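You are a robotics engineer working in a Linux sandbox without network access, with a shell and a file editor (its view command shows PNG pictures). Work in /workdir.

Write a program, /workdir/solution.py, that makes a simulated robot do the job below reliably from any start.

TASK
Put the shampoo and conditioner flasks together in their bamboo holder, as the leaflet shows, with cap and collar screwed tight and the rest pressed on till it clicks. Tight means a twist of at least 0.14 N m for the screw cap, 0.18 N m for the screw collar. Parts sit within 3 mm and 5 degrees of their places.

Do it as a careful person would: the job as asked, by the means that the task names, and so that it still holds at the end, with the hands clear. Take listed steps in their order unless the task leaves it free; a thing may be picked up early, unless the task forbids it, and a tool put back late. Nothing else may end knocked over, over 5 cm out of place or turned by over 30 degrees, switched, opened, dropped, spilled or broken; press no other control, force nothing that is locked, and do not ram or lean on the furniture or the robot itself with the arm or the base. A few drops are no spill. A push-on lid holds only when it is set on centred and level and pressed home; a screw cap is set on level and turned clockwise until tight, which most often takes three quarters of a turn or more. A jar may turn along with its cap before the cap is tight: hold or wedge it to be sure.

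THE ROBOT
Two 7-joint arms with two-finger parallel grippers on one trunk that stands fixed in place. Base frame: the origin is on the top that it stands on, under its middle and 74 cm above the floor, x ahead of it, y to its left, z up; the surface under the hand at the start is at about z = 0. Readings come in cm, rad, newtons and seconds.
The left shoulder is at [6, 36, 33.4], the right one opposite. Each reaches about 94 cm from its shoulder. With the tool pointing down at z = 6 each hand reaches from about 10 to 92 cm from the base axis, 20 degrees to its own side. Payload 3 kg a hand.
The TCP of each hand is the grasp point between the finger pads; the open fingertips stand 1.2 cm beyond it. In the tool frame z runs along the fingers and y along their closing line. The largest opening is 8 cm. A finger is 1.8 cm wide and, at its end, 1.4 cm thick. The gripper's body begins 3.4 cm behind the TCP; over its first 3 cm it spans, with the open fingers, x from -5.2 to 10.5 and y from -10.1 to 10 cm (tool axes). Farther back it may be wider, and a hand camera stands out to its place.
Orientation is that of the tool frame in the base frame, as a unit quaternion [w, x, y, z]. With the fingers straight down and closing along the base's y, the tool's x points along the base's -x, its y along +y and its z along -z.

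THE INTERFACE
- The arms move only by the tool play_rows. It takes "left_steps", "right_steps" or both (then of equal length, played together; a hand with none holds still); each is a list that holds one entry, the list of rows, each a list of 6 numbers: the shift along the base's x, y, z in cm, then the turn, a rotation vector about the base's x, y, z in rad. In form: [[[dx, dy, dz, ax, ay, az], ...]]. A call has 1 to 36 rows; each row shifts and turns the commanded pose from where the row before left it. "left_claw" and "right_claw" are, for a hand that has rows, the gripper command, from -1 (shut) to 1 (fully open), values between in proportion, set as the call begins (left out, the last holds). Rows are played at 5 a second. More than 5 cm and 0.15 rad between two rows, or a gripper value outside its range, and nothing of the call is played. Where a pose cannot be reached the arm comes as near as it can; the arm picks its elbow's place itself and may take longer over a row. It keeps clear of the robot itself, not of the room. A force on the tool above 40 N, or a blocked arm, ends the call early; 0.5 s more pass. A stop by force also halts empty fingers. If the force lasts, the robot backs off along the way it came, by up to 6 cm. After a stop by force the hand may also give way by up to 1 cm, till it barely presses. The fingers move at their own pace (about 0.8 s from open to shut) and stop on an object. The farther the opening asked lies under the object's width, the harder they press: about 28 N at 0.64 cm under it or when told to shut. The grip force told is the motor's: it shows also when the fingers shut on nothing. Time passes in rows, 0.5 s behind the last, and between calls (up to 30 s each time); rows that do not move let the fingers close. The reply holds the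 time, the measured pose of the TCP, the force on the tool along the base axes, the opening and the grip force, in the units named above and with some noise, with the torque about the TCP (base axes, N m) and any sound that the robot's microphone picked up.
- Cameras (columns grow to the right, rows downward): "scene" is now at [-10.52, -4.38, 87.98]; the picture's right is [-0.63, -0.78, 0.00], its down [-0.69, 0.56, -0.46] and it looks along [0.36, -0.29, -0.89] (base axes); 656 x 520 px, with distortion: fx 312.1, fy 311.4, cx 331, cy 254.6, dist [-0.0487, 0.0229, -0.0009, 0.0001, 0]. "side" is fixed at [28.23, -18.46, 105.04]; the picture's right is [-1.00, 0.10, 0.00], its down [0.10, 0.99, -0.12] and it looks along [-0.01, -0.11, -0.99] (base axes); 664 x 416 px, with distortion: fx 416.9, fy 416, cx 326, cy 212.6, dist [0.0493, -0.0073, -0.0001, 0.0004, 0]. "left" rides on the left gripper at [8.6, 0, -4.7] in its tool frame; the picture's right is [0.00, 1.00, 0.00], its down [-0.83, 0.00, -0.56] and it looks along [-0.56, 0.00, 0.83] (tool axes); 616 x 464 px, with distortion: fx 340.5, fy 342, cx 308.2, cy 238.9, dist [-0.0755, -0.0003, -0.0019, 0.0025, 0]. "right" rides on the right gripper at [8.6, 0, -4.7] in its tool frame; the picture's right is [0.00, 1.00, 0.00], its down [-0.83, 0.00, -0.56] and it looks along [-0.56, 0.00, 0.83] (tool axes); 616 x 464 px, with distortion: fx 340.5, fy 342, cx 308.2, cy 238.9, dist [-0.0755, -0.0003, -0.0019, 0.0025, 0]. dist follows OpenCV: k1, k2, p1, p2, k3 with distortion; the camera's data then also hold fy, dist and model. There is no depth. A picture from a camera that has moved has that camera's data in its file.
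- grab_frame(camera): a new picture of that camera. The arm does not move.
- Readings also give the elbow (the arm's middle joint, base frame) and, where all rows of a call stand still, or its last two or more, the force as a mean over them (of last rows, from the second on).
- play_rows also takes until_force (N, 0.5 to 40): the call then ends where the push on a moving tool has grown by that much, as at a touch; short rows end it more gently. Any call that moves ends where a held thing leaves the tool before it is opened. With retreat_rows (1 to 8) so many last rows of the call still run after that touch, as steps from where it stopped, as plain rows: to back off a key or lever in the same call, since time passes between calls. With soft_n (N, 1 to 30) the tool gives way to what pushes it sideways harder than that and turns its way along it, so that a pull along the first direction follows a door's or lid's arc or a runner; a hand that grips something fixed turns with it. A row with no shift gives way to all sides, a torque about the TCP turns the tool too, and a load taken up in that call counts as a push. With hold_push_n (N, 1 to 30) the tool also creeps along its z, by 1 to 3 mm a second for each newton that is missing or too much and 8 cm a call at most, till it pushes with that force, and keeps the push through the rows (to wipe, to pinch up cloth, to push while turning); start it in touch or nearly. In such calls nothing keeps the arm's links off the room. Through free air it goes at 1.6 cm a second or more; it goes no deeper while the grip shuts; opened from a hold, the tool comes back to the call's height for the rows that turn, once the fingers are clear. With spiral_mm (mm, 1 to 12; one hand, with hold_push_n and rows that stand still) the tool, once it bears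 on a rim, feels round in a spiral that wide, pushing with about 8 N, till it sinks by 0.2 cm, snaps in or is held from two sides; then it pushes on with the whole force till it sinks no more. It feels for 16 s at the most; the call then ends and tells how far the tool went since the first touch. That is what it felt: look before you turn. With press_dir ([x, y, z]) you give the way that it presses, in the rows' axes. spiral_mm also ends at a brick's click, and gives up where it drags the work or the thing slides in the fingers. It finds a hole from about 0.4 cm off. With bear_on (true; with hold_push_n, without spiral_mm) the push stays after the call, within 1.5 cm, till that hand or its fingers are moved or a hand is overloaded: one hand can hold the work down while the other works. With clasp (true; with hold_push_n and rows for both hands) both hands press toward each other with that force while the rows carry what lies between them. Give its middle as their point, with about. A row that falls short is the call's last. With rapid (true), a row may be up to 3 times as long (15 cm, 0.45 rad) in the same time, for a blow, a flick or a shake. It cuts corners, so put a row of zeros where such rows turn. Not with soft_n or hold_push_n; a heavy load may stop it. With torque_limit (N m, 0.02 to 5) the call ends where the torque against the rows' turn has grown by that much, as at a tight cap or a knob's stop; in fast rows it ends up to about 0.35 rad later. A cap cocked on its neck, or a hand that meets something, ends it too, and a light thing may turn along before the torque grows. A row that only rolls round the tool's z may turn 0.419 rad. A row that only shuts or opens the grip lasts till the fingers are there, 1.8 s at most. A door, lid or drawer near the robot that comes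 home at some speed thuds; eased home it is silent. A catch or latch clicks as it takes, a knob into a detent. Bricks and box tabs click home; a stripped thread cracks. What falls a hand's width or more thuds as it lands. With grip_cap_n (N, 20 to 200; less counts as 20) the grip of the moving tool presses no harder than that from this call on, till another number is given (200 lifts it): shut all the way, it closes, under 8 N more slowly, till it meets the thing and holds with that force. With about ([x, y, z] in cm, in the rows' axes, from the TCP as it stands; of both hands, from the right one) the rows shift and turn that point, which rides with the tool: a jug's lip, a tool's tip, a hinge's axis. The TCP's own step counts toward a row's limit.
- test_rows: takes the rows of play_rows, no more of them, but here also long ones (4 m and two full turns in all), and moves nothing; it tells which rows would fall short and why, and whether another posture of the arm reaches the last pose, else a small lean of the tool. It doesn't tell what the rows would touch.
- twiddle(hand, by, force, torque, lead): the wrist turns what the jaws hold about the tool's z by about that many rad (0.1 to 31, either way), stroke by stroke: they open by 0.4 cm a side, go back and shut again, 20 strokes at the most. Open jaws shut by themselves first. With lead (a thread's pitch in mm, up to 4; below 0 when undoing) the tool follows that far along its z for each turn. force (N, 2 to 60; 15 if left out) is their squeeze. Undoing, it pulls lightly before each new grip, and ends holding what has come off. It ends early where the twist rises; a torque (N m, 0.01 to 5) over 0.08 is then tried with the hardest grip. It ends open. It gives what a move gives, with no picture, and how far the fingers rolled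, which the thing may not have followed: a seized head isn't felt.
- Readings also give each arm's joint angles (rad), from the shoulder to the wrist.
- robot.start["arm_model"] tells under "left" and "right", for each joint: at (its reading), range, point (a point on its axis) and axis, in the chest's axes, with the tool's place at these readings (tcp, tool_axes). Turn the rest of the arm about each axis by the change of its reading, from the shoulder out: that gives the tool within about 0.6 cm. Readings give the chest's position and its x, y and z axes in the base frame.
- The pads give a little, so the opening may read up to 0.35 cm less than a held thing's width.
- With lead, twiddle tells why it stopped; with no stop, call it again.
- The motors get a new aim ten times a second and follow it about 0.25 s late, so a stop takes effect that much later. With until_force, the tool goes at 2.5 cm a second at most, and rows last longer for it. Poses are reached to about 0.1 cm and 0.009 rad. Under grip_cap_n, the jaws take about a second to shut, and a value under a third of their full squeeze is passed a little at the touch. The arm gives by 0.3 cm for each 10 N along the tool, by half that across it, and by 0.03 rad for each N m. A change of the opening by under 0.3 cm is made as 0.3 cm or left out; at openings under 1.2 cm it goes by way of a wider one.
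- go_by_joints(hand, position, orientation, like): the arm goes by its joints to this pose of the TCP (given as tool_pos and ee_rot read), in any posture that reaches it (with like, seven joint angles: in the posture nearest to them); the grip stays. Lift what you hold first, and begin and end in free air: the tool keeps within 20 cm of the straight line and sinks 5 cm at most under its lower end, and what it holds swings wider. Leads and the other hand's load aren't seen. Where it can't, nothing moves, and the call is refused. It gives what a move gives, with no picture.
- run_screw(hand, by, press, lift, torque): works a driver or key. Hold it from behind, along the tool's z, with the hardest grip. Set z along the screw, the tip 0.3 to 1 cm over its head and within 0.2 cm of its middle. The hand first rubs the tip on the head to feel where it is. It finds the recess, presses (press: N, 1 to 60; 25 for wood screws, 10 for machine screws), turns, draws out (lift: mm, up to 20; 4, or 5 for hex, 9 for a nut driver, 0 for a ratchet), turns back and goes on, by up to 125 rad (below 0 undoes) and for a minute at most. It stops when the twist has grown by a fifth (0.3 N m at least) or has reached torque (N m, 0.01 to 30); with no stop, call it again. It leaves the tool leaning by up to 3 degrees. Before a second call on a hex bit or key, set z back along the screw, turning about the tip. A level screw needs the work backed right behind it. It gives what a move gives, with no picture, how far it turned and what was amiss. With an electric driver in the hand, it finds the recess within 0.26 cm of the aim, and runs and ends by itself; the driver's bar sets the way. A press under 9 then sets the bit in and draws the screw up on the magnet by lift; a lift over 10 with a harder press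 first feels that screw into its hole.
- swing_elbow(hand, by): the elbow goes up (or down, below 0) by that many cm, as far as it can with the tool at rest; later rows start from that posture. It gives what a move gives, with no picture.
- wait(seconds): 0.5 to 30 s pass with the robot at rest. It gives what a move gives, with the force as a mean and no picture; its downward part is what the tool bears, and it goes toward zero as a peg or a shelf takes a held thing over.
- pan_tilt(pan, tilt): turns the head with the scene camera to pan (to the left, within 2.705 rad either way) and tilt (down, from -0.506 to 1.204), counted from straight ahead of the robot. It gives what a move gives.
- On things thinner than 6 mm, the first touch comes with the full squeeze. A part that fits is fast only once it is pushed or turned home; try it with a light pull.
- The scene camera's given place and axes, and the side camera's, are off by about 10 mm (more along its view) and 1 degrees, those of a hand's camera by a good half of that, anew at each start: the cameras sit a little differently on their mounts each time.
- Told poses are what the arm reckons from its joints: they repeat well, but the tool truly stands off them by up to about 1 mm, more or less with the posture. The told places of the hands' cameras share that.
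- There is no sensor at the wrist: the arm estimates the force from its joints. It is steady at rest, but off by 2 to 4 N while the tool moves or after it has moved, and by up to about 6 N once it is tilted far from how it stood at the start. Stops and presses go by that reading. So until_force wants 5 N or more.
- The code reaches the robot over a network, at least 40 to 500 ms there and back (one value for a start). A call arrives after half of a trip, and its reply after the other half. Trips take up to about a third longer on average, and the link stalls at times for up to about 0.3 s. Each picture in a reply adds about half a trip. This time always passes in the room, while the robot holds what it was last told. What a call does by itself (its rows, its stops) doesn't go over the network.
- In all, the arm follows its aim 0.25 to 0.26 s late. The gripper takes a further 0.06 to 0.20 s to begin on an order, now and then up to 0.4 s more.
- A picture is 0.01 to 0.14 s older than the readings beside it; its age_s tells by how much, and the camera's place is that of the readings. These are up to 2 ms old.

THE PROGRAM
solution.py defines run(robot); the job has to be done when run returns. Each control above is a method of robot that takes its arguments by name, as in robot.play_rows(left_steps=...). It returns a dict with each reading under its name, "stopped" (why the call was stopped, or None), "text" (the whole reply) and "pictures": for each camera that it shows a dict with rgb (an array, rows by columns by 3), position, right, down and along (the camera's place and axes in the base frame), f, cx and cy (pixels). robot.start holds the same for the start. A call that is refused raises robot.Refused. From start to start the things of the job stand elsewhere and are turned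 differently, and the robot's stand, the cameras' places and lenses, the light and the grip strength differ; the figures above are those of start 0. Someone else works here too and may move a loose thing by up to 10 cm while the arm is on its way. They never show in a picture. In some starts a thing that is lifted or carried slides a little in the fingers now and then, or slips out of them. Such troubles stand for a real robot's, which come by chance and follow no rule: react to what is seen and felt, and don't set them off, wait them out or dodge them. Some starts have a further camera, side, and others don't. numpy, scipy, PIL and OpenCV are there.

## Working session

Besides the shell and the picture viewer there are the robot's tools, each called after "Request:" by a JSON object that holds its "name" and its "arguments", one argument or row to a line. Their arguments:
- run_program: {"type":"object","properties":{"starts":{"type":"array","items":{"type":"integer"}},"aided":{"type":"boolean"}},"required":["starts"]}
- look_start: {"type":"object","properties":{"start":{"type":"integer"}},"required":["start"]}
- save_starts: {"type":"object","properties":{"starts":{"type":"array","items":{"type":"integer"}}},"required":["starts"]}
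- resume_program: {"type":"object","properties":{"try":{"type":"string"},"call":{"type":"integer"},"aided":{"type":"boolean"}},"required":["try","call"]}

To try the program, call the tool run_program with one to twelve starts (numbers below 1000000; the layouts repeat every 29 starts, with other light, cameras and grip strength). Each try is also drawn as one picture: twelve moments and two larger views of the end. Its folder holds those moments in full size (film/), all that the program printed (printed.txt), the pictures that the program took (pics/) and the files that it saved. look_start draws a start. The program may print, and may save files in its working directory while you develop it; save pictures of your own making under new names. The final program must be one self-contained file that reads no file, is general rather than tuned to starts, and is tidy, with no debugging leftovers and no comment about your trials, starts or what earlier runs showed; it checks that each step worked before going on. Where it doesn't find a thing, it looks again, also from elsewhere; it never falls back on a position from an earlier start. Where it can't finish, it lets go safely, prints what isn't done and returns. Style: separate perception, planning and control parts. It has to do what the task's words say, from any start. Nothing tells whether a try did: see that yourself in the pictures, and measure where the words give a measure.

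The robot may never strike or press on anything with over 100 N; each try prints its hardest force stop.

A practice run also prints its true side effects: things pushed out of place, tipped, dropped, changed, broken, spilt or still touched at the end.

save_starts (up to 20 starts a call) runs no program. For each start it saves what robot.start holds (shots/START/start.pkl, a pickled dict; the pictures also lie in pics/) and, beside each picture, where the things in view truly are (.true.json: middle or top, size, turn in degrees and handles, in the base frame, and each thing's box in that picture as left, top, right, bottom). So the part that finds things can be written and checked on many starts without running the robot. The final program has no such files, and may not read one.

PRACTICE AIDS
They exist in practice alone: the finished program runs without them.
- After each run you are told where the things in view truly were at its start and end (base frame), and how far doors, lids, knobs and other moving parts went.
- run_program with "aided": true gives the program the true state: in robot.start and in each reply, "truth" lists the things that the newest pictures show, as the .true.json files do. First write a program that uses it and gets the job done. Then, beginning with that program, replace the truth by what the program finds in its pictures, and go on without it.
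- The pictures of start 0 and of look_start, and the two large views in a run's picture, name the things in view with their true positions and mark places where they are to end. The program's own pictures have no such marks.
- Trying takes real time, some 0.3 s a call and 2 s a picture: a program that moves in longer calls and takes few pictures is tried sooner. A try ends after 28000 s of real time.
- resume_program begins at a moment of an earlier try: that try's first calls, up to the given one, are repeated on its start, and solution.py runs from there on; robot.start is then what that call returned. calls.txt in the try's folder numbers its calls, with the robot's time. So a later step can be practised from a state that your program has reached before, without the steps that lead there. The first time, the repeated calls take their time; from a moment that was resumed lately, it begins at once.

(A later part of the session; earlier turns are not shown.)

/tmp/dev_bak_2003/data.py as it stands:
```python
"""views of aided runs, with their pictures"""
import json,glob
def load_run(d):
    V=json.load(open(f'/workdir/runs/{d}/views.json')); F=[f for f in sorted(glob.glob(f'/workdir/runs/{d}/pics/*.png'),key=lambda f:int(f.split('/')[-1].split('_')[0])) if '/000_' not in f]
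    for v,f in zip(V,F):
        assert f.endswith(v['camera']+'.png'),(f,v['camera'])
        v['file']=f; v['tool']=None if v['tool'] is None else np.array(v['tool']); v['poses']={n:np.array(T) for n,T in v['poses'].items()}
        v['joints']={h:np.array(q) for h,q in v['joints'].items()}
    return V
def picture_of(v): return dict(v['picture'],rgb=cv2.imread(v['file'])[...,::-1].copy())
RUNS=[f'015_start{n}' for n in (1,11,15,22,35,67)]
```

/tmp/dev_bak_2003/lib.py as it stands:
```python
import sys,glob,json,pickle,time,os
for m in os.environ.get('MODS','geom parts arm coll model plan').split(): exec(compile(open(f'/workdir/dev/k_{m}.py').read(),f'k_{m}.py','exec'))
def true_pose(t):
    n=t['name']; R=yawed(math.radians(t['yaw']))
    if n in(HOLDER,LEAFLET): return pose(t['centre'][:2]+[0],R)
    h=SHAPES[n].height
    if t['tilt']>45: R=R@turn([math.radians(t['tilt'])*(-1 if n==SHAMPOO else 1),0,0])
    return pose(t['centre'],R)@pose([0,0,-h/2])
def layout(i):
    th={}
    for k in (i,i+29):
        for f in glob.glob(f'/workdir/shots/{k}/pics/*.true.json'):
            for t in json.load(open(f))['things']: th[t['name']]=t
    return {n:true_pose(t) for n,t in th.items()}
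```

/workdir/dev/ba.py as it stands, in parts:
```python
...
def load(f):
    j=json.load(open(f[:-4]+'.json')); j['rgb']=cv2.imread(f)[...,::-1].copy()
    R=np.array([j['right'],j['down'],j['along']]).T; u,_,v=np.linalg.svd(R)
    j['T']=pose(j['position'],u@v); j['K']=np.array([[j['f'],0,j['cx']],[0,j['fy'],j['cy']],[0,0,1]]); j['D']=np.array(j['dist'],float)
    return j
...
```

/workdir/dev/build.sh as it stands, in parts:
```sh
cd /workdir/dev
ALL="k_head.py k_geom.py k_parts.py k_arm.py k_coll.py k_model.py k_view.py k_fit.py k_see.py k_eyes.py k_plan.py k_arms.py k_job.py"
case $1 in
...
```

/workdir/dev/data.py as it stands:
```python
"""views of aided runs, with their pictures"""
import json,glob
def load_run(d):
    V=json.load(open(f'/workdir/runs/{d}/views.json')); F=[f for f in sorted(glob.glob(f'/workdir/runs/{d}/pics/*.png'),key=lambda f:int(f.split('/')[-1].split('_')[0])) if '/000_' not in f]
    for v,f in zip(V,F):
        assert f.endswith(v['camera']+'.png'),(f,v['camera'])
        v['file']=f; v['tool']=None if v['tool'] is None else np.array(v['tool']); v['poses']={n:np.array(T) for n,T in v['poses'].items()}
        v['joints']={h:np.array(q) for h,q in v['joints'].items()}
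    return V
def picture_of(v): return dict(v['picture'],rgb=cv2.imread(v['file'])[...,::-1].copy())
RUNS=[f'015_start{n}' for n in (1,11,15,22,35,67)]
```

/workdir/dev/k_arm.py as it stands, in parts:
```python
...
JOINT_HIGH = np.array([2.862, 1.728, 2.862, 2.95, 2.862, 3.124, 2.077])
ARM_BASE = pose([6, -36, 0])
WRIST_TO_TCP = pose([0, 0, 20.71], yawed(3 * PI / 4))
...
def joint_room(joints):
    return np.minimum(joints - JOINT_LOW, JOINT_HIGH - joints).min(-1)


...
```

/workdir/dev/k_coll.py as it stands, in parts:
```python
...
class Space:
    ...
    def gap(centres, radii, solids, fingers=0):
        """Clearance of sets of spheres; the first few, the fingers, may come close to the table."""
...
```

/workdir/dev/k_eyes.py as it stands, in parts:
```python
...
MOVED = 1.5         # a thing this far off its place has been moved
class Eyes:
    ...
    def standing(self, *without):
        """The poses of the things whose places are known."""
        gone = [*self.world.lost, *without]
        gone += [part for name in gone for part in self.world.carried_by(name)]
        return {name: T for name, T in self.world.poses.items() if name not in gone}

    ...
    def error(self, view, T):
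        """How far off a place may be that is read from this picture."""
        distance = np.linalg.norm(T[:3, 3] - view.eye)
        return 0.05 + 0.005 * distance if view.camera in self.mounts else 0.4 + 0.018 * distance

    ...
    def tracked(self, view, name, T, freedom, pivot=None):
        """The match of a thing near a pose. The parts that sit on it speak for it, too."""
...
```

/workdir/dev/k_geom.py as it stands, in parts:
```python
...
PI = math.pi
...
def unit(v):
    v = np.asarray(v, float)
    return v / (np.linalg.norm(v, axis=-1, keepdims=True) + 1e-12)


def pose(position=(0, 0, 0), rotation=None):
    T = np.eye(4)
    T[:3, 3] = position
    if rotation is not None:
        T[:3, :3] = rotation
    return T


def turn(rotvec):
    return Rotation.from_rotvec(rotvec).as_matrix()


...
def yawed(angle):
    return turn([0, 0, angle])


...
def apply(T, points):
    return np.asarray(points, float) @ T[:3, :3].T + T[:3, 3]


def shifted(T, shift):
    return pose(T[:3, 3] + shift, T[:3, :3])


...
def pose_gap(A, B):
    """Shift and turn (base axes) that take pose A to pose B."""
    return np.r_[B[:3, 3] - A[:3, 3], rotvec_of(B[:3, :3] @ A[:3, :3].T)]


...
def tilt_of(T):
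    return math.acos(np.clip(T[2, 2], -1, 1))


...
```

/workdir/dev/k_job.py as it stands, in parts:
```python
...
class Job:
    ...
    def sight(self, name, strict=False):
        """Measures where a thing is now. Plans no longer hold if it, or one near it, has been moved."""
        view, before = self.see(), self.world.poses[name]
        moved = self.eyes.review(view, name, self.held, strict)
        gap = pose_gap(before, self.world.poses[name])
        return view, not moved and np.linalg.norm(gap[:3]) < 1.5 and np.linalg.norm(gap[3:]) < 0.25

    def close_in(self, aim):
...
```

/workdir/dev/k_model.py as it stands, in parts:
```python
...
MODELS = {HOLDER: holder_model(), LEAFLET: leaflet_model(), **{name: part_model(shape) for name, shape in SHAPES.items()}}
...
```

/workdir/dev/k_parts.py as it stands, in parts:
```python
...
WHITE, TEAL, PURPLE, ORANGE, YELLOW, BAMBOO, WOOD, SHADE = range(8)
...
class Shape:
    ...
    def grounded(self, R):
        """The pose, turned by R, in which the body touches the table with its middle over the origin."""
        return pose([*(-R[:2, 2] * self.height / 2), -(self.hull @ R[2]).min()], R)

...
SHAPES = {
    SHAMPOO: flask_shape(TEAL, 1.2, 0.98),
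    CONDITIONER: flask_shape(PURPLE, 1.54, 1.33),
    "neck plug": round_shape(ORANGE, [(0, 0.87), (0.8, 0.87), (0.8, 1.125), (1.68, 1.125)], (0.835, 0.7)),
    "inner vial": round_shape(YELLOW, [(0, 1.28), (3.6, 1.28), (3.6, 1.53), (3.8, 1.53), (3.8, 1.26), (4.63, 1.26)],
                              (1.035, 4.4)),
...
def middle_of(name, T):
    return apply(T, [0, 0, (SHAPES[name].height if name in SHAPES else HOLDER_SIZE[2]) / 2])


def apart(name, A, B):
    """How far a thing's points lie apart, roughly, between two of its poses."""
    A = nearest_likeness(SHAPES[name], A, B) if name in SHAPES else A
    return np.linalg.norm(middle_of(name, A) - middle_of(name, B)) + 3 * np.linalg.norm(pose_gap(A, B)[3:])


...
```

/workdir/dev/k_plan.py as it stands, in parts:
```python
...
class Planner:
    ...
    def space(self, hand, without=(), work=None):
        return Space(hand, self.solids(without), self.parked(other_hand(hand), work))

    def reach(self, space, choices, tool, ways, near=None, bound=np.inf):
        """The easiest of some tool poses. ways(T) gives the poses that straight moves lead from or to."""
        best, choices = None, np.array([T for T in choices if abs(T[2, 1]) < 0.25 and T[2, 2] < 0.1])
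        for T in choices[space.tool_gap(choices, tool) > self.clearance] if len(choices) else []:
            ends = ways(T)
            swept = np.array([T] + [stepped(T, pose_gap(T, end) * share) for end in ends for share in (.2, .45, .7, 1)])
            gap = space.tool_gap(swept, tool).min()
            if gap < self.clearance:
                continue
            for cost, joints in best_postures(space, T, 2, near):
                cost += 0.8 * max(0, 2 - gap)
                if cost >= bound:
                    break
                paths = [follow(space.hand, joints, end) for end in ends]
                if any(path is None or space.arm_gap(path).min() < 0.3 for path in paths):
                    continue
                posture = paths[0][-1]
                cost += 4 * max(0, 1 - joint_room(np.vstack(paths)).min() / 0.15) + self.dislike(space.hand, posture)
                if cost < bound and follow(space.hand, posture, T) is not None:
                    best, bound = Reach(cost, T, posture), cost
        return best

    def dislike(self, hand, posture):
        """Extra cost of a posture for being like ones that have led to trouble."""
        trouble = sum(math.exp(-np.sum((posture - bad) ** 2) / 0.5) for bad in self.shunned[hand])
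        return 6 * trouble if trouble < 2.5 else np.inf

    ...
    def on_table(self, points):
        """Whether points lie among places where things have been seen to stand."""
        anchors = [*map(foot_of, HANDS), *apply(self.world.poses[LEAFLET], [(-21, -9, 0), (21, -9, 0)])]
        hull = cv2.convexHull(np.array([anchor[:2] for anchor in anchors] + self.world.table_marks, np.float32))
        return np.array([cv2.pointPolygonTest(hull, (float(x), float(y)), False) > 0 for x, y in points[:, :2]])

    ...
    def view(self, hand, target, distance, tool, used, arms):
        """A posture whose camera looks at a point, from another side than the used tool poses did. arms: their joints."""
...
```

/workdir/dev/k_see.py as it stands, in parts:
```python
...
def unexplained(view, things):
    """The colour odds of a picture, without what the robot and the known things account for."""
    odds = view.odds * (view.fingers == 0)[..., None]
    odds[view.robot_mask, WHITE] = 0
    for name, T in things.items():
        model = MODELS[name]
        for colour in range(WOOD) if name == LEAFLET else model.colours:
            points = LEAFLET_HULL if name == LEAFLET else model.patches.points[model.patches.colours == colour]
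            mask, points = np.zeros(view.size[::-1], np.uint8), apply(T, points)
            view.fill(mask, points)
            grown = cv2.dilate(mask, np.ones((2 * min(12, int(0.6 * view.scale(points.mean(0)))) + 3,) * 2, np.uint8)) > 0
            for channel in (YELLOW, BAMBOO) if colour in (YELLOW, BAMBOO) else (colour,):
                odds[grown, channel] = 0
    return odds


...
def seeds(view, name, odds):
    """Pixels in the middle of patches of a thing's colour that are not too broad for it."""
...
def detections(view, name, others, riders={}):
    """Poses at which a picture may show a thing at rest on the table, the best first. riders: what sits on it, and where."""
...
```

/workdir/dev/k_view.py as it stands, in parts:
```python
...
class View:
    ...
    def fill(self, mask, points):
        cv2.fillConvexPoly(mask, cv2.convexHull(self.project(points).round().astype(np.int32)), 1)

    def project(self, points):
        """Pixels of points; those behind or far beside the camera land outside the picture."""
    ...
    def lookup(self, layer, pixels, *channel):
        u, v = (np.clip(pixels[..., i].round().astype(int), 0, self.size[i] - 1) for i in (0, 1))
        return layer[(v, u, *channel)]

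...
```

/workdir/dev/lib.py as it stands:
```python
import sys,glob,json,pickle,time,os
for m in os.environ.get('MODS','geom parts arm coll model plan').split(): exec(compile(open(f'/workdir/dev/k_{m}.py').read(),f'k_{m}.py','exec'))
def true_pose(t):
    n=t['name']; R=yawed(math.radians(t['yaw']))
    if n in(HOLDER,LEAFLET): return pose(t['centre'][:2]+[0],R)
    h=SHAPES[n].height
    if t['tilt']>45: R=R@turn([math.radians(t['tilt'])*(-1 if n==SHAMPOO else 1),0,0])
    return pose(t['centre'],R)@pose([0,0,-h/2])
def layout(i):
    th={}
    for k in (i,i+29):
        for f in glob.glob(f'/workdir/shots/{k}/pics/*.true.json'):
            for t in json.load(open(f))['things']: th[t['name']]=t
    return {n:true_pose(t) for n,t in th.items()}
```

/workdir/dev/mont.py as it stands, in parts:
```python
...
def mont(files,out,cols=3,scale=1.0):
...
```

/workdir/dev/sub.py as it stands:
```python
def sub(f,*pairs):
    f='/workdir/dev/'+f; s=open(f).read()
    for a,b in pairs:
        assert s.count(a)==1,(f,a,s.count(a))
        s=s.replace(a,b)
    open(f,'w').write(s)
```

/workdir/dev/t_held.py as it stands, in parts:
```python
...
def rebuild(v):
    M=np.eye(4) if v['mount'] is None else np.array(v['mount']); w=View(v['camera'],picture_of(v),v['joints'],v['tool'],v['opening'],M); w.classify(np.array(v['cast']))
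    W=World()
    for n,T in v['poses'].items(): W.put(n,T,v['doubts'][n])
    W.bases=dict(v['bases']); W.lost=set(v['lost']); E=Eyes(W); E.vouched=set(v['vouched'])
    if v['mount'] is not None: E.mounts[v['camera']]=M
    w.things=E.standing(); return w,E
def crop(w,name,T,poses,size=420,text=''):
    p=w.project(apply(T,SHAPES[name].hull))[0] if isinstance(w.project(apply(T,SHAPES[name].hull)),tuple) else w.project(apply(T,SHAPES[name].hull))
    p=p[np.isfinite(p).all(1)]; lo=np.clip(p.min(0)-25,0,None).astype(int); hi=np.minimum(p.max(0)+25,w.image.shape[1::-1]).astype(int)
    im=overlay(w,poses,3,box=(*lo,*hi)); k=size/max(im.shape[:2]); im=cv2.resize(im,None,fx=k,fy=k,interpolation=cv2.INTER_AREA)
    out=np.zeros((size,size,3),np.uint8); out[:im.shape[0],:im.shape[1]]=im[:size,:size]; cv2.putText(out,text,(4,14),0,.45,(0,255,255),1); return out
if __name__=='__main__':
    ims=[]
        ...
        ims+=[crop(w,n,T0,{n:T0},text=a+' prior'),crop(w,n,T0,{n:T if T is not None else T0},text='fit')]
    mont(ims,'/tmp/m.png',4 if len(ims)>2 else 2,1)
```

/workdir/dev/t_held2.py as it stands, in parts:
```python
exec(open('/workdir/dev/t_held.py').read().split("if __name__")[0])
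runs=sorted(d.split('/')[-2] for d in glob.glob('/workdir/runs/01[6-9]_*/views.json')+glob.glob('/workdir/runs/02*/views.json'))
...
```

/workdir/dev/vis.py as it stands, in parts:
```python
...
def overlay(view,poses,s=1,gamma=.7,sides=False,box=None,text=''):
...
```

```bash
cd /workdir; ls runs; cat dev/vis.py; grep -n "screw cap" runs/018_start124/log.txt | head -20; grep -n "screw collar" runs/018_start117/log.txt | head -20
```

```text
003_start28
004_start0
005_start0
006_start17
007_start17
008_start17
009_start17
010_start17
011_start8
012_start8
013_start0
014_start11
014_start15
014_start28
014_start4
015_start1
015_start11
015_start15
015_start22
015_start35
015_start67
016_start11
016_start35
017_start102
017_start103
017_start105
017_start11
017_start15
017_start22
018_start102
018_start116
018_start117
018_start118
018_start119
018_start120
018_start121
018_start123
018_start124
018_start125
018_start126
018_start22
import os; os.environ.setdefault('OMP_NUM_THREADS','1'); os.environ.setdefault('MODS','geom parts arm coll model view fit see eyes plan')
exec(open('/workdir/dev/lib.py').read()); exec(open('/workdir/dev/data.py').read())
sys.path.insert(0,'/workdir/dev'); from mont import mont
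np.set_printoptions(suppress=True,linewidth=170,precision=3)
TINT=np.array([(255,255,255),(255,255,0),(255,0,255),(0,140,255),(0,255,255),(120,220,220),(0,60,120),(128,128,128),(0,255,0)])
def overlay(view,poses,s=1,gamma=.7,sides=False,box=None,text=''):
    im=(255*(view.image[...,::-1]/255)**gamma).astype(np.uint8); im=cv2.resize(im,None,fx=s,fy=s,interpolation=cv2.INTER_CUBIC)
    b=cv2.resize(view.fingers,None,fx=s,fy=s,interpolation=cv2.INTER_NEAREST); im[cv2.Canny(b*255,1,1)>0]=(0,0,255)
    for n,T in poses.items():
        o=view.outline({n:T},poses)
        for p,nn,l,c in zip(o.pixels,o.normals,o.lengths,o.colours):
            t=np.array([nn[1],-nn[0]])*l*.25; P=lambda q:tuple((((q+.5)*s-.5)*16).astype(int).tolist())
            cv2.line(im,P(p-t),P(p+t),(0,255,0),1,cv2.LINE_AA,4)
            if sides:
                for k,sg in((0,-2),(1,2)):
                    if c[k]>=0: cv2.circle(im,P(p+sg*nn),12,TINT[c[k]].tolist(),-1,8,4)
    if box is not None: im=im[box[1]*s:box[3]*s,box[0]*s:box[2]*s].copy()
    cv2.putText(im,text,(4,16),0,.5,(0,255,255),1)
    return im
CASTS={}
def make_view(v,M=np.eye(4)):
    w=View(v['camera'],picture_of(v),v['joints'],v['tool'],v['opening'],M); c=w.cast(); L=CASTS.setdefault((v['file'].split('/')[-3],v['camera']),[])
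    if c is not None: L.append(c)
    w.classify(np.median(L,0) if L else np.zeros(3)); return w
def classmap(w): return np.clip(w.odds[...,:7]@np.array([(255,255,255),(255,255,0),(255,0,255),(0,100,255),(0,255,255),(0,160,0),(60,20,20)]),0,255).astype(np.uint8)
def shot(n,cam='scene'):
    s=pickle.load(open(f'/workdir/shots/{n}/start.pkl','rb')); w=View(cam,s['pictures'][cam],{h:np.array(s[h+'_joint angles']) for h in HANDS},None,None); c=w.cast(); w.classify(c); return w
def truth_poses(v):
    """poses by the truth; None where the axis is unknown"""
    P={}
    for n,t in v['truth'].items():
        if n not in MODELS: continue
        if n==v['held']: T=v['poses'][n]; P[n]=shifted(T,np.array(t['centre'])-middle_of(n,T))
        elif n in SHAPES and t['tilt']>8 and (SHAPES[n].round or abs(t['tilt']-90)>5): continue
        else:
            P[n]=true_pose(t)
            if t['tilt']<3 and P[n][2,3]<.2: P[n][2,3]=0
    return P
17:   v4 found screw cap [54.1 35.7  1.1] tilt 180 err [-1.83 -0.88 -0.06] tilt 180 yaw 0 BAD
87:#158 t=293.3 carry_out screw cap left cost 25.5 lean 27 at [56.4 36.9  1.7] spot [46.6 17.   1.5]
94:#169 t=317.0 carry_out screw cap left cost 24.3 lean 27 at [56.4 36.9  1.7] spot [46.6 17.   1.5]
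95:   v36 sight screw cap by [-0.12 -0.    0.01] err [-0.14 -0.01 -0.06] tilt 180 yaw 0 BAD
97:   v37 sight screw cap by [ 0.17 -0.02 -0.01] err [ 0.03 -0.03 -0.06] tilt 180 yaw 0 BAD
100:   v38 held screw cap by [0.02 0.   0.06] [-0.  2.  0.] err [-0.07 -0.07  0.12] tilt 16 yaw 0 BAD
102:   v39 sight screw cap by [-0.57  0.51  0.01] err [-0.16  0.   -0.03] tilt -0 yaw 0
103:#191 t=359.4 carry_out screw cap left cost 14.7 lean 0 at [45.4 16.5  2.1] spot [46. 16.  0.]
104:   v40 sight screw cap by [-0.   -0.07 -0.  ] err [-0.16 -0.06 -0.03] tilt -0 yaw 0
106:   v41 sight screw cap by [-0.05 -0.05  0.01] err [-0.2  -0.11 -0.03] tilt -0 yaw 0
108:   v42 held screw cap by [ 0.02  0.   -0.04] [-0.  2. -0.] err [-0.12 -0.12  0.02] tilt -108 yaw 0 BAD
110:   v43 MOVED screw cap by [ 0.6  1.1  2.3  3.  -0.9  0. ] err [-0.1  -0.08 -0.06] tilt 0 yaw 0
111:#208 t=386.1 carry_out screw cap left cost 24.3 lean 27 at [47.  17.5  1.7] spot [46.6 17.   1.5]
112:   v44 sight screw cap by [ 0.1   0.04 -0.01] err [ 0.   -0.04 -0.06] tilt 0 yaw 0
114:   v45 sight screw cap by [0. 0. 0.] err [ 0.   -0.04 -0.06] tilt 0 yaw 0
116:   v46 held screw cap by [-0.01  0.    0.09] [-0.  1.  0.] err [-0.06 -0.03 -0.05] tilt -1 yaw 0
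118:   v47 sight screw cap by [0.8  0.11 0.03] err [-0.16 -0.01 -0.03] tilt -0 yaw 0
119:#230 t=425.4 carry_out screw cap left cost 14.0 lean 0 at [46.8 16.1  2.1] spot [46. 16.  0.]
120:   v48 sight screw cap by [ 0.03 -0.01 -0.01] err [-0.14 -0.01 -0.03] tilt -0 yaw 0
122:   v49 sight screw cap by [0.05 0.1  0.01] err [-0.08  0.08 -0.03] tilt -0 yaw 0
9:   v2 found screw collar [ 40.3 -14.9   0.8] tilt 0 err [-0.77 -0.16 -0.05] tilt 0 yaw 0
140:#269 t=539.6 carry_out screw collar left cost 1.2 lean 0 at [ 41.1 -14.7   1.6] spot None
141:   v52 sight screw collar by [-0.06  0.03  0.01] err [-0.07  0.05 -0.05] tilt 0 yaw 0
143:   v53 sight screw collar by [ 0.03  0.08 -0.02] err [-0.04  0.13 -0.05] tilt 0 yaw 0
145:#280 t=553.3 fit screw collar
147:screw collar: the screw collar slipped out of the fingers
149:   v54 found screw collar [ 41.2 -15.3   0.9] tilt 0 err [-0.12  0.   -0.05] tilt 0 yaw 0
151:#286 t=562.3 carry_out screw collar left cost 1.1 lean 0 at [ 41.2 -15.3   1.6] spot None
152:   v56 sight screw collar by [ 0.04 -0.06 -0.02] err [-0.08 -0.06 -0.05] tilt 0 yaw 0
154:   v57 MOVED screw collar by [-0.5 -8.5  1.7  3.1 -0.4 -0. ] err [-0.11 -0.1  -0.05] tilt 180 yaw 0 BAD
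155:screw collar: things have moved about the screw collar
156:#293 t=573.4 carry_out screw collar left cost 24.6 lean 27 at [ 41.1 -23.5   1.7] spot [31.3  3.6  1.8]
157:   v58 sight screw collar by [0.03 0.04 0.02] err [-0.08 -0.05 -0.05] tilt 180 yaw 0 BAD
159:   v59 sight screw collar by [ 0.08  0.12 -0.19] err [-0.    0.06 -0.05] tilt 180 yaw 0 BAD
162:   v60 held screw collar by [-0.01 -0.    0.25] [ 0.  0. -0.] err [-0.03 -0.06  0.08] tilt 12 yaw 0
164:   v61 sight screw collar by [ 0.02 -0.28 -0.  ] err [0.02 0.02 0.01] tilt -0 yaw 0
165:#318 t=610.9 carry_out screw collar left cost 8.1 lean 15 at [32.4  3.9  2.4] spot [32.  4.  0.]
166:   v62 sight screw collar by [-0.03 -0.07  0.01] err [-0.01 -0.04  0.01] tilt -0 yaw 0
168:   v63 sight screw collar by [-0.15  0.01 -0.05] err [-0.13 -0.07  0.01] tilt -0 yaw 0
170:   v64 held screw collar by [-0.61 -0.02  0.31] [ 1. -5. -0.] err [-0.09 -0.04 -0.76] tilt -131 yaw 0 BAD
```

```bash
cd /workdir; cat > dev/t_rest.py <<'E'
exec(open('/workdir/dev/t_held.py').read().split("if __name__")[0])
def raw(w,name,T,size=300,text=''):
    p=w.project(apply(T,SHAPES[name].hull)); lo=np.clip(p.min(0)-15,0,None).astype(int); hi=np.minimum(p.max(0)+15,w.image.shape[1::-1]).astype(int)
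    im=(255*(w.image[lo[1]:hi[1],lo[0]:hi[0],::-1]/255)**.7).astype(np.uint8); k=size/max(im.shape[:2]); im=cv2.resize(im,None,fx=k,fy=k,interpolation=cv2.INTER_CUBIC)
    out=np.zeros((size,size,3),np.uint8); out[:im.shape[0],:im.shape[1]]=im[:size,:size]; cv2.putText(out,text,(4,14),0,.45,(0,255,255),1); return out
if __name__=='__main__':
    ims=[]
    for a in sys.argv[1:]:
        run,i,n=a.split(':'); v=load_run(run)[int(i)]; w,E=rebuild(v); n=next(k for k in SHAPES if n in k)
        F=detections(w,n,E.standing(n)); best={}
        for m in F: best.setdefault(round(tilt_of(m.pose),1),m)
        print(a,'true tilt',v['truth'][n]['tilt'],[(k,round(m.merit,2),round(m.fill,2),round(m.seen,2)) for k,m in best.items()])
        ims.append(raw(w,n,F[0].pose,text=a[4:]+f" true {v['truth'][n]['tilt']}"))
        for k in (0.0,3.1): ims.append(crop(w,n,best[k].pose,{n:best[k].pose},300,f'{k} {best[k].merit:.2f}') if k in best else np.zeros((300,300,3),np.uint8))
    mont(ims,'/tmp/m.png',6,1)
E
python3 dev/t_rest.py 018_start124:36:cap 018_start124:37:cap 018_start124:43:cap 018_start124:44:cap 018_start117:56:collar 018_start117:57:collar 018_start117:58:collar 018_start117:59:collar
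```

```text
018_start124:36:cap true tilt 0 [(0.0, np.float64(1.79), np.float64(0.93), np.float64(0.83)), (3.1, np.float64(1.68), np.float64(0.94), np.float64(0.85)), (1.6, np.float64(1.04), np.float64(0.91), np.float64(0.87))]
018_start124:37:cap true tilt 0 [(3.1, np.float64(0.34), np.float64(0.29), np.float64(0.64))]
018_start124:43:cap true tilt 180 [(3.1, np.float64(1.69), np.float64(0.88), np.float64(0.98)), (0.0, np.float64(1.42), np.float64(0.89), np.float64(0.99)), (1.6, np.float64(1.02), np.float64(0.89), np.float64(0.99))]
018_start124:44:cap true tilt 180 [(3.1, np.float64(1.85), np.float64(0.75), np.float64(0.42)), (0.0, np.float64(1.53), np.float64(0.76), np.float64(0.42)), (1.6, np.float64(1.04), np.float64(0.82), np.float64(0.47))]
018_start117:56:collar true tilt 0 [(0.0, np.float64(2.09), np.float64(0.98), np.float64(0.83)), (3.1, np.float64(1.35), np.float64(0.99), np.float64(0.8)), (1.6, np.float64(0.78), np.float64(0.95), np.float64(0.68))]
018_start117:57:collar true tilt 0 [(0.0, np.float64(2.25), np.float64(0.95), np.float64(0.67)), (3.1, np.float64(1.47), np.float64(0.97), np.float64(0.72)), (1.6, np.float64(0.49), np.float64(0.8), np.float64(0.75))]
018_start117:58:collar true tilt 0 []Traceback (most recent call last):
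  File "/workdir/dev/t_rest.py", line 13, in <module>
    ims.append(raw(w,n,F[0].pose,text=a[4:]+f" true {v['truth'][n]['tilt']}"))
                       ~^^^
IndexError: list index out of range
```

View /tmp/m.png

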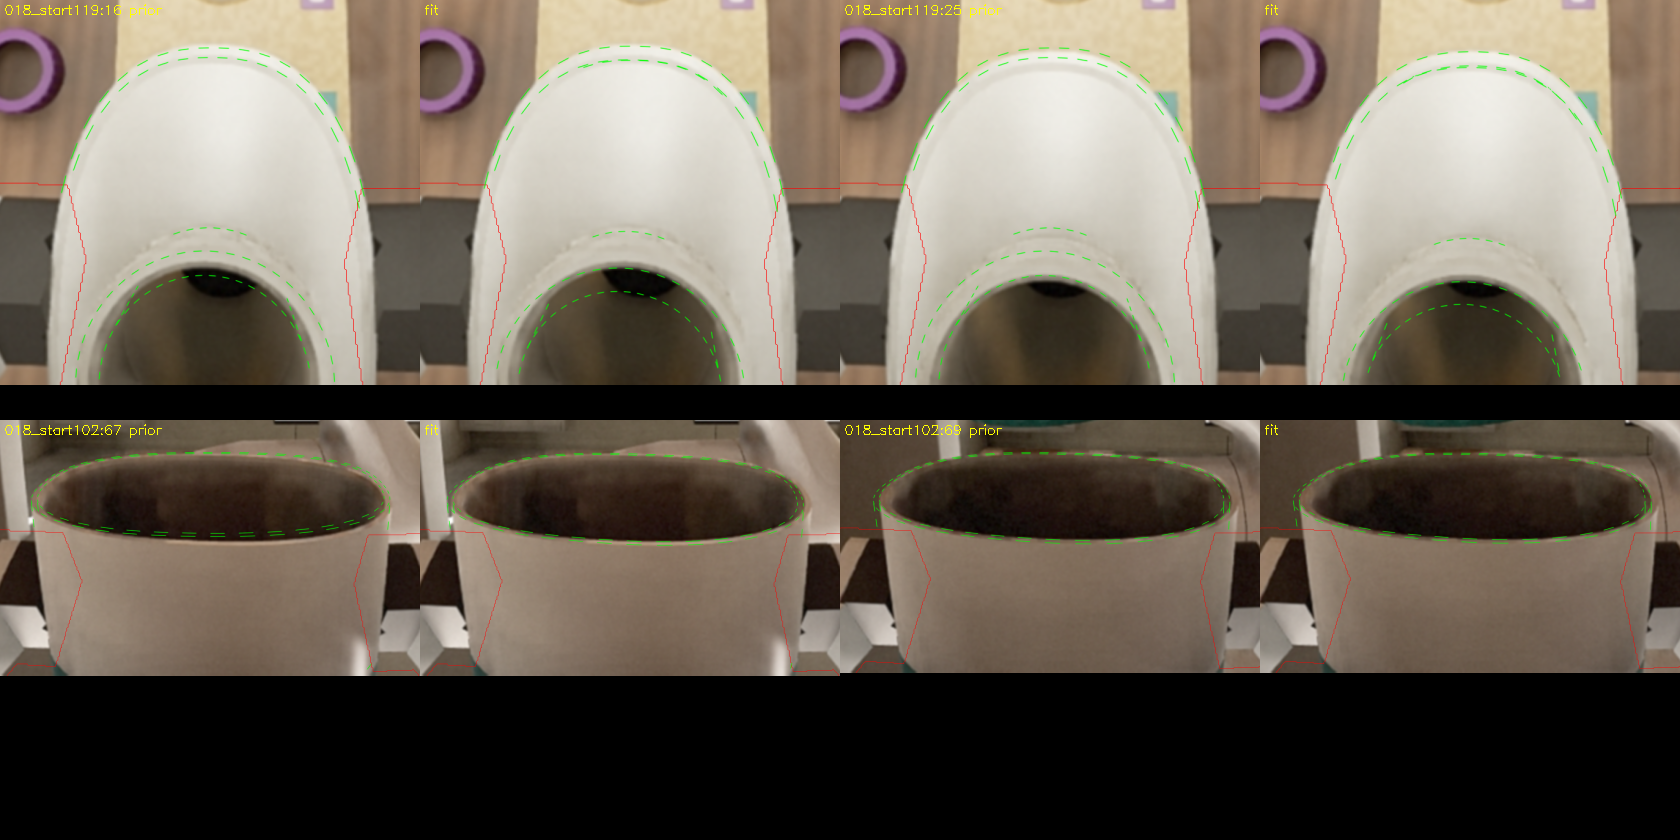

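```bash
cd /workdir; python3 - <<'E'
import re
s=open('dev/t_rest.py').read()
s=s.replace("ims.append(raw(w,n,F[0].pose,","ims.append(raw(w,n,F[0].pose if F else v['poses'][n],").replace("round(m.merit,2),round(m.fill,2),round(m.seen,2))","*np.round([m.merit,m.fill,m.seen],2).tolist())")
open('dev/t_rest.py','w').write(s)
E
python3 dev/t_rest.py 018_start124:36:cap 018_start124:37:cap 018_start124:43:cap 018_start124:44:cap 018_start117:56:collar 018_start117:57:collar 018_start117:58:collar 018_start117:59:collar
```

```text
018_start124:36:cap true tilt 0 [(0.0, 1.79, 0.93, 0.83), (3.1, 1.68, 0.94, 0.85), (1.6, 1.04, 0.91, 0.87)]
018_start124:37:cap true tilt 0 [(3.1, 0.34, 0.29, 0.64)]
018_start124:43:cap true tilt 180 [(3.1, 1.69, 0.88, 0.98), (0.0, 1.42, 0.89, 0.99), (1.6, 1.02, 0.89, 0.99)]
018_start124:44:cap true tilt 180 [(3.1, 1.85, 0.75, 0.42), (0.0, 1.53, 0.76, 0.42), (1.6, 1.04, 0.82, 0.47)]
018_start117:56:collar true tilt 0 [(0.0, 2.09, 0.98, 0.83), (3.1, 1.35, 0.99, 0.8), (1.6, 0.78, 0.95, 0.68)]
018_start117:57:collar true tilt 0 [(0.0, 2.25, 0.95, 0.67), (3.1, 1.47, 0.97, 0.72), (1.6, 0.49, 0.8, 0.75)]
018_start117:58:collar true tilt 0 []
018_start117:59:collar true tilt 0 []
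```

View /tmp/m.png

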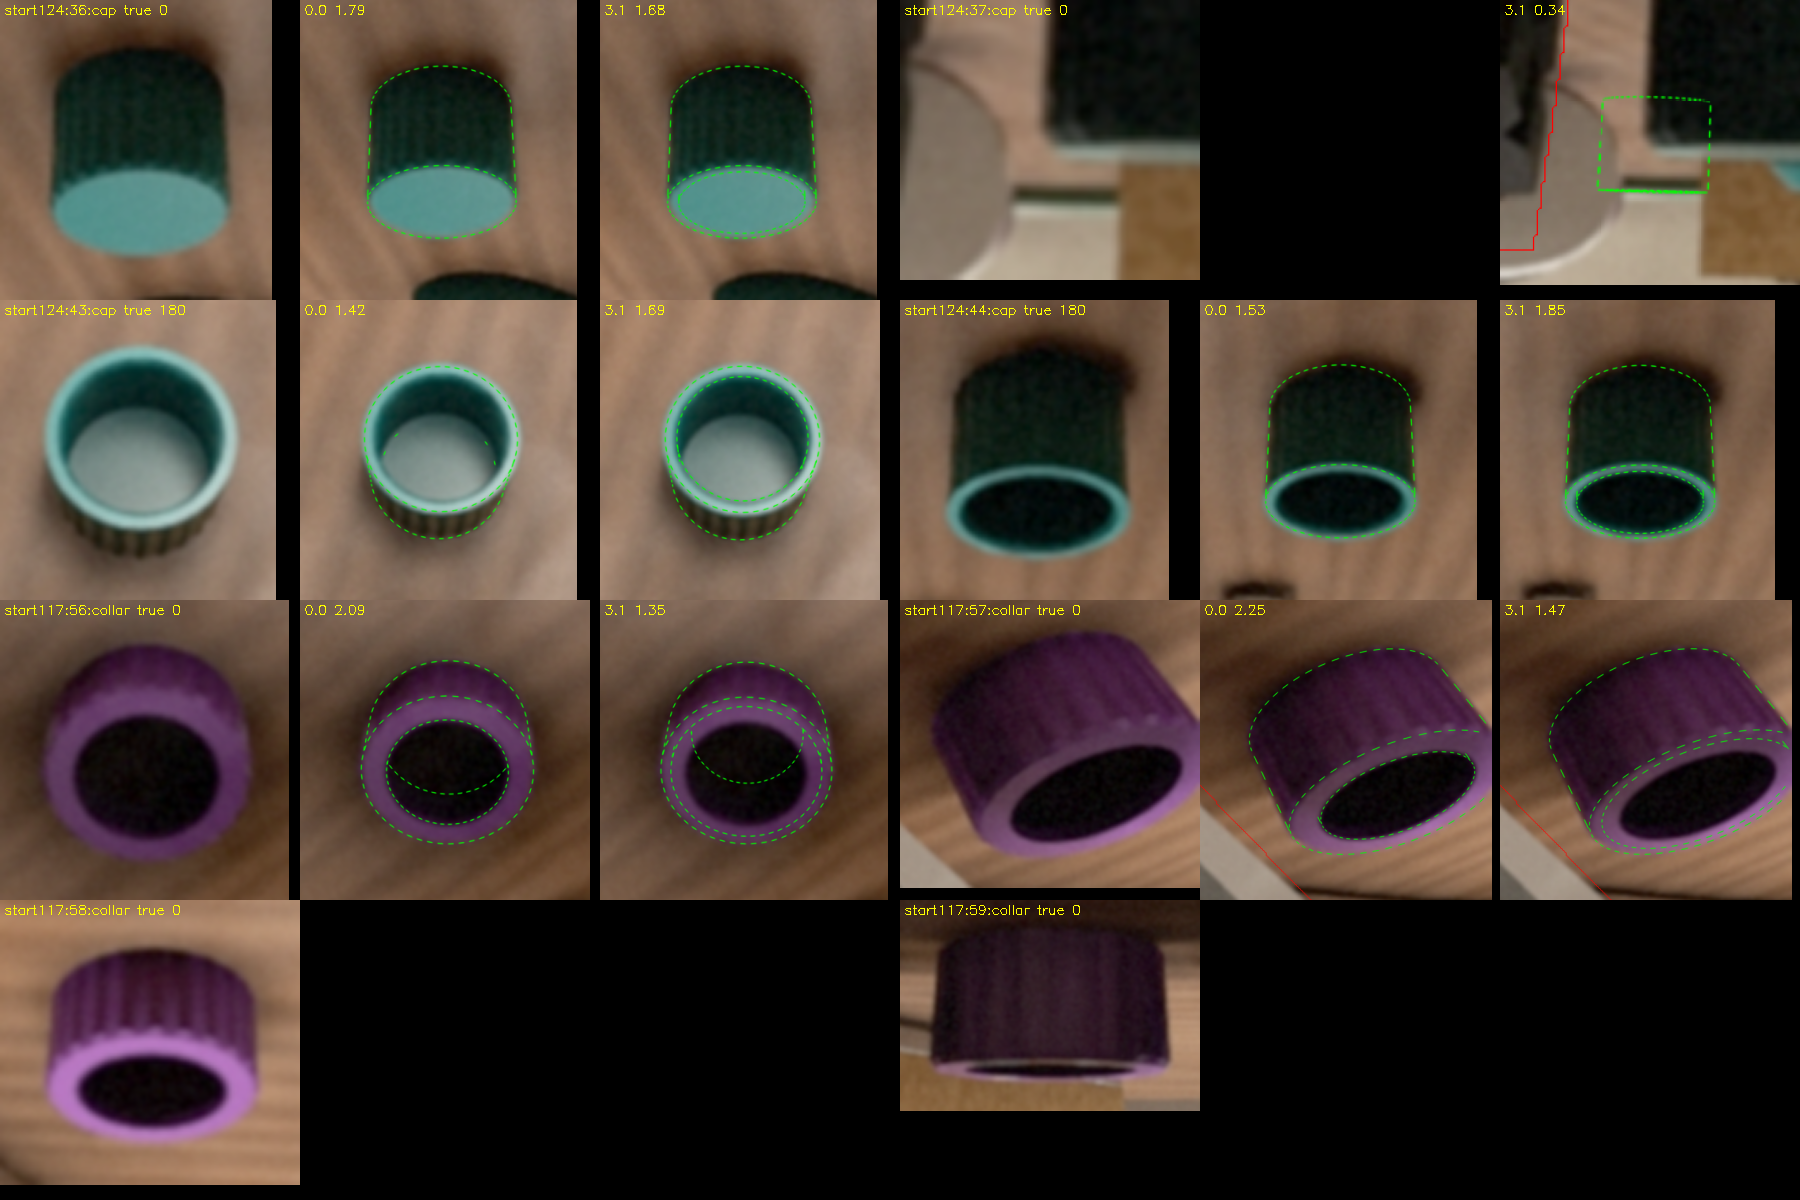

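```bash
cd /workdir; cat > /tmp/a.py <<'E'
exec(open('/workdir/dev/t_held.py').read().split("if __name__")[0])
v=load_run('018_start117')[58]; w,E=rebuild(v); n='screw collar'; oth=E.standing(n)
p=w.project(middle_of(n,v['poses'][n])[None]); print(p, w.lookup(w.odds,p).round(2))
for k,T in oth.items():
    o=unexplained(w,{k:T}); print(k,w.lookup(o,p)[0,PURPLE].round(2),end='; ')
print(seeds(w,n,unexplained(w,oth)))
im=overlay(w,E.standing(),1); cv2.imwrite('/tmp/m.png',np.hstack([im,(unexplained(w,oth)[...,PURPLE,None]*[255,255,255]).astype(np.uint8)]))
E
python3 /tmp/a.py
cat > dev/t_flip.py <<'E'
exec(open('/workdir/dev/t_held.py').read().split("if __name__")[0])
def mistakable(name,T):
    R = T[:3,:3] @ turn([PI,0,0]) if abs(T[2,2]) > 0.99 else yawed(PI) @ T[:3,:3]
    return shifted(SHAPES[name].grounded(R), middle_of(name, T) * [1,1,0])
runs=sorted(d.split('/')[-2] for d in glob.glob('/workdir/runs/01[5-9]_*/views.json')+glob.glob('/workdir/runs/02*/views.json'))
out=[]
for run in runs[int(sys.argv[1])::2]:
    for i,v in enumerate(load_run(run)):
        for a in v['asked']:
            if a[0]=='review' and a[2] and a[1] in SHAPES and a[1] in v['truth']:
                n=a[1]; T=v['poses'][n]; t=v['truth'][n]
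                if np.linalg.norm(middle_of(n,T)-t['centre'])>1.5: continue
                w,E=rebuild(v); s=math.hypot(v['doubts'][n],E.error(w,T))+.3; F=on_table(s,min(.15,s/MODELS[n].radius))
                ms=[E.tracked(w,n,X,F) for X in (T,mistakable(n,T))]
                if abs(math.degrees(tilt_of(T))-t['tilt'])>120: ms=ms[::-1]
                out.append((run[1:],i,n,t['tilt'],round(ms[0].merit,2),round(ms[1].merit,2),round(ms[0].seen,2)))
json.dump(out,open(f'/tmp/flip{sys.argv[1]}.json','w'),default=float)
E
(python3 dev/t_flip.py 0 & python3 dev/t_flip.py 1; wait); cat > /tmp/flipsum.py <<'E'
import json,numpy as np
D=json.load(open('/tmp/flip0.json'))+json.load(open('/tmp/flip1.json'))
for n in sorted({d[2] for d in D}):
    for lo,hi in((0,20),(20,160),(160,181)):
        S=[d for d in D if d[2]==n and lo<=d[3]<hi]
        if S: x=np.sort([d[4]-d[5] for d in S]); print(n,lo,len(S),'lowest leads',x[:5].round(2),'median',np.median(x).round(2),'lowest merit',min(d[4] for d in S))
E
python3 /tmp/flipsum.py
```

```text
[[302.169 216.873]] [[0.   0.   1.   0.   0.   0.   0.   0.36]]
leaflet 0.0; flask holder 1.0; tall flask top 1.0; short flask top 1.0; inner vial 1.0; screw cap 1.0; neck plug 1.0; nozzle insert 1.0; shampoo flask 1.0; conditioner flask 1.0; oval compartment 1.0; []Traceback (most recent call last):
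  File "/workdir/dev/t_flip.py", line 10, in <module>
    if a[0]=='review' and a[2] and a[1] in SHAPES and a[1] in v['truth']:
                          ~^^^
IndexError: list index out of range
Traceback (most recent call last):
  File "/workdir/dev/t_flip.py", line 10, in <module>
    if a[0]=='review' and a[2] and a[1] in SHAPES and a[1] in v['truth']:
                          ~^^^
IndexError: list index out of range
Traceback (most recent call last):
  File "/tmp/flipsum.py", line 2, in <module>
    D=json.load(open('/tmp/flip0.json'))+json.load(open('/tmp/flip1.json'))
                ~~~~^^^^^^^^^^^^^^^^^^^
FileNotFoundError: [Errno 2] No such file or directory: '/tmp/flip0.json'
```

View /tmp/m.png

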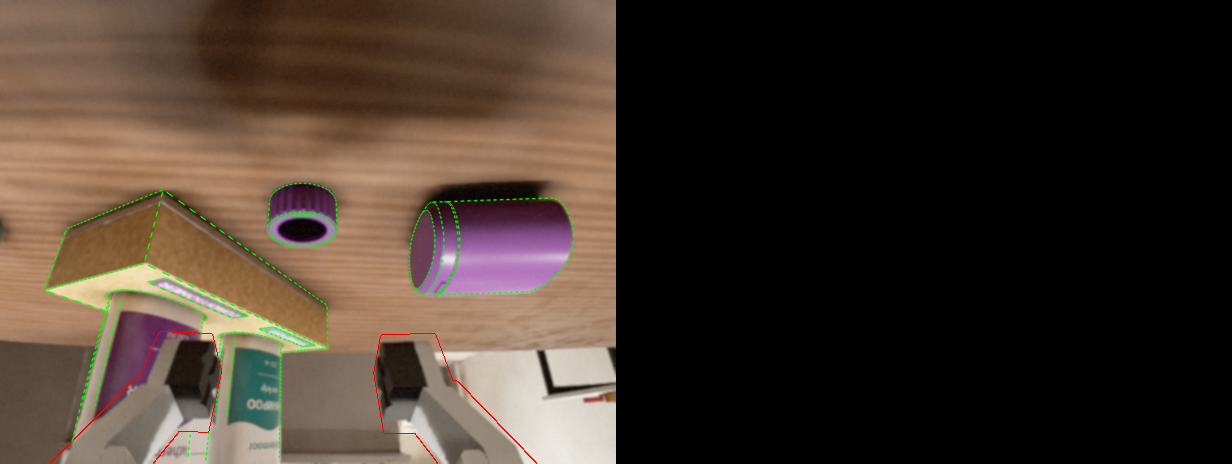

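```bash
cd /workdir/dev; python3 - <<'E'
from sub import sub
sub('k_see.py',("""            mask, points = np.zeros(view.size[::-1], np.uint8), apply(T, points)
            view.fill(mask, points)
""","""            mask, points = np.zeros(view.size[::-1], np.uint8), apply(T, points)
            points = points[unit(points - view.eye) @ view.frame[:3, 2] > 0.52]
            if not len(points):
                continue
            view.fill(mask, points)
"""))
sub('k_job.py',("""        gap = pose_gap(before, self.world.poses[name])
        return view, not moved and np.linalg.norm(gap[:3]) < 1.5 and np.linalg.norm(gap[3:]) < 0.25
""","""        return view, not moved and apart(name, before, self.world.poses[name]) < MOVED
"""))
sub('k_plan.py',("""                posture = paths[0][-1]
                cost += 4 * max(0, 1 - joint_room(np.vstack(paths)).min() / 0.15) + self.dislike(space.hand, posture)
""","""                posture, passed = paths[0][-1], np.vstack(paths)
                cost += 4 * max(0, 1 - joint_room(passed).min() / 0.15) + self.dislike(space.hand, posture)
                cost += 5 * (passed[:, WRIST_BEND].min() < 0.12)      # a straight wrist makes the forearm swing
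"""))
sub('k_arm.py',("ARM_BASE = pose(","WRIST_BEND = 5\nARM_BASE = pose("))
E
sed -i "s/if a\[0\]=='review' and a\[2\]/if a[0]=='review' and len(a)>2 and a[2]/" t_flip.py; cd ..; (python3 dev/t_flip.py 0 & python3 dev/t_flip.py 1; wait); python3 /tmp/flipsum.py
```

```text
conditioner flask 0 22 lowest leads [0.39 0.4  0.4  0.43 0.47] median 0.62 lowest merit 1.0
conditioner flask 20 6 lowest leads [0.72 0.94 0.94 1.02 1.02] median 0.98 lowest merit 1.18
inner vial 0 48 lowest leads [0.31 0.32 0.42 0.45 0.45] median 0.64 lowest merit 1.07
inner vial 20 4 lowest leads [0.33 0.44 0.44 1.02] median 0.44 lowest merit 1.16
neck plug 0 43 lowest leads [0.07 0.4  0.46 0.5  0.61] median 0.78 lowest merit 1.21
neck plug 20 5 lowest leads [0.07 0.09 0.13 0.49 0.74] median 0.13 lowest merit 1.06
neck plug 160 2 lowest leads [0.63 0.67] median 0.65 lowest merit 1.68
nozzle insert 0 37 lowest leads [0.17 0.22 0.26 0.33 0.4 ] median 0.56 lowest merit 1.48
nozzle insert 20 1 lowest leads [0.56] median 0.56 lowest merit 1.31
oval compartment 0 15 lowest leads [0.69 0.77 0.99 1.04 1.05] median 1.47 lowest merit 1.4
oval compartment 20 38 lowest leads [1.08 1.23 1.24 1.24 1.24] median 1.42 lowest merit 1.35
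screw cap 0 36 lowest leads [0.04 0.1  0.11 0.12 0.13] median 0.17 lowest merit 1.32
screw cap 20 4 lowest leads [-0.06 -0.01  0.01  0.1 ] median 0.0 lowest merit 1.66
screw cap 160 2 lowest leads [0.26 0.3 ] median 0.28 lowest merit 1.68
screw collar 0 48 lowest leads [0.52 0.52 0.56 0.56 0.57] median 0.78 lowest merit 1.88
screw collar 20 6 lowest leads [-0.12 -0.02  0.05  0.18  0.27] median 0.12 lowest merit 1.6
screw collar 160 3 lowest leads [0.12 0.59 0.66] median 0.59 lowest merit 1.69
shampoo flask 0 28 lowest leads [0.27 0.36 0.44 0.44 0.47] median 0.82 lowest merit 1.1
shampoo flask 20 3 lowest leads [0.43 0.51 0.78] median 0.51 lowest merit 1.12
short flask top 0 28 lowest leads [0.02 0.07 0.11 0.16 0.17] median 0.3 lowest merit 1.42
tall flask top 0 24 lowest leads [-0.01  0.03  0.04  0.06  0.08] median 0.32 lowest merit 1.15
tall flask top 20 32 lowest leads [-0.04  0.04  0.23  0.26  0.28] median 0.42 lowest merit 0.18
tall flask top 160 1 lowest leads [0.13] median 0.13 lowest merit 1.88
```

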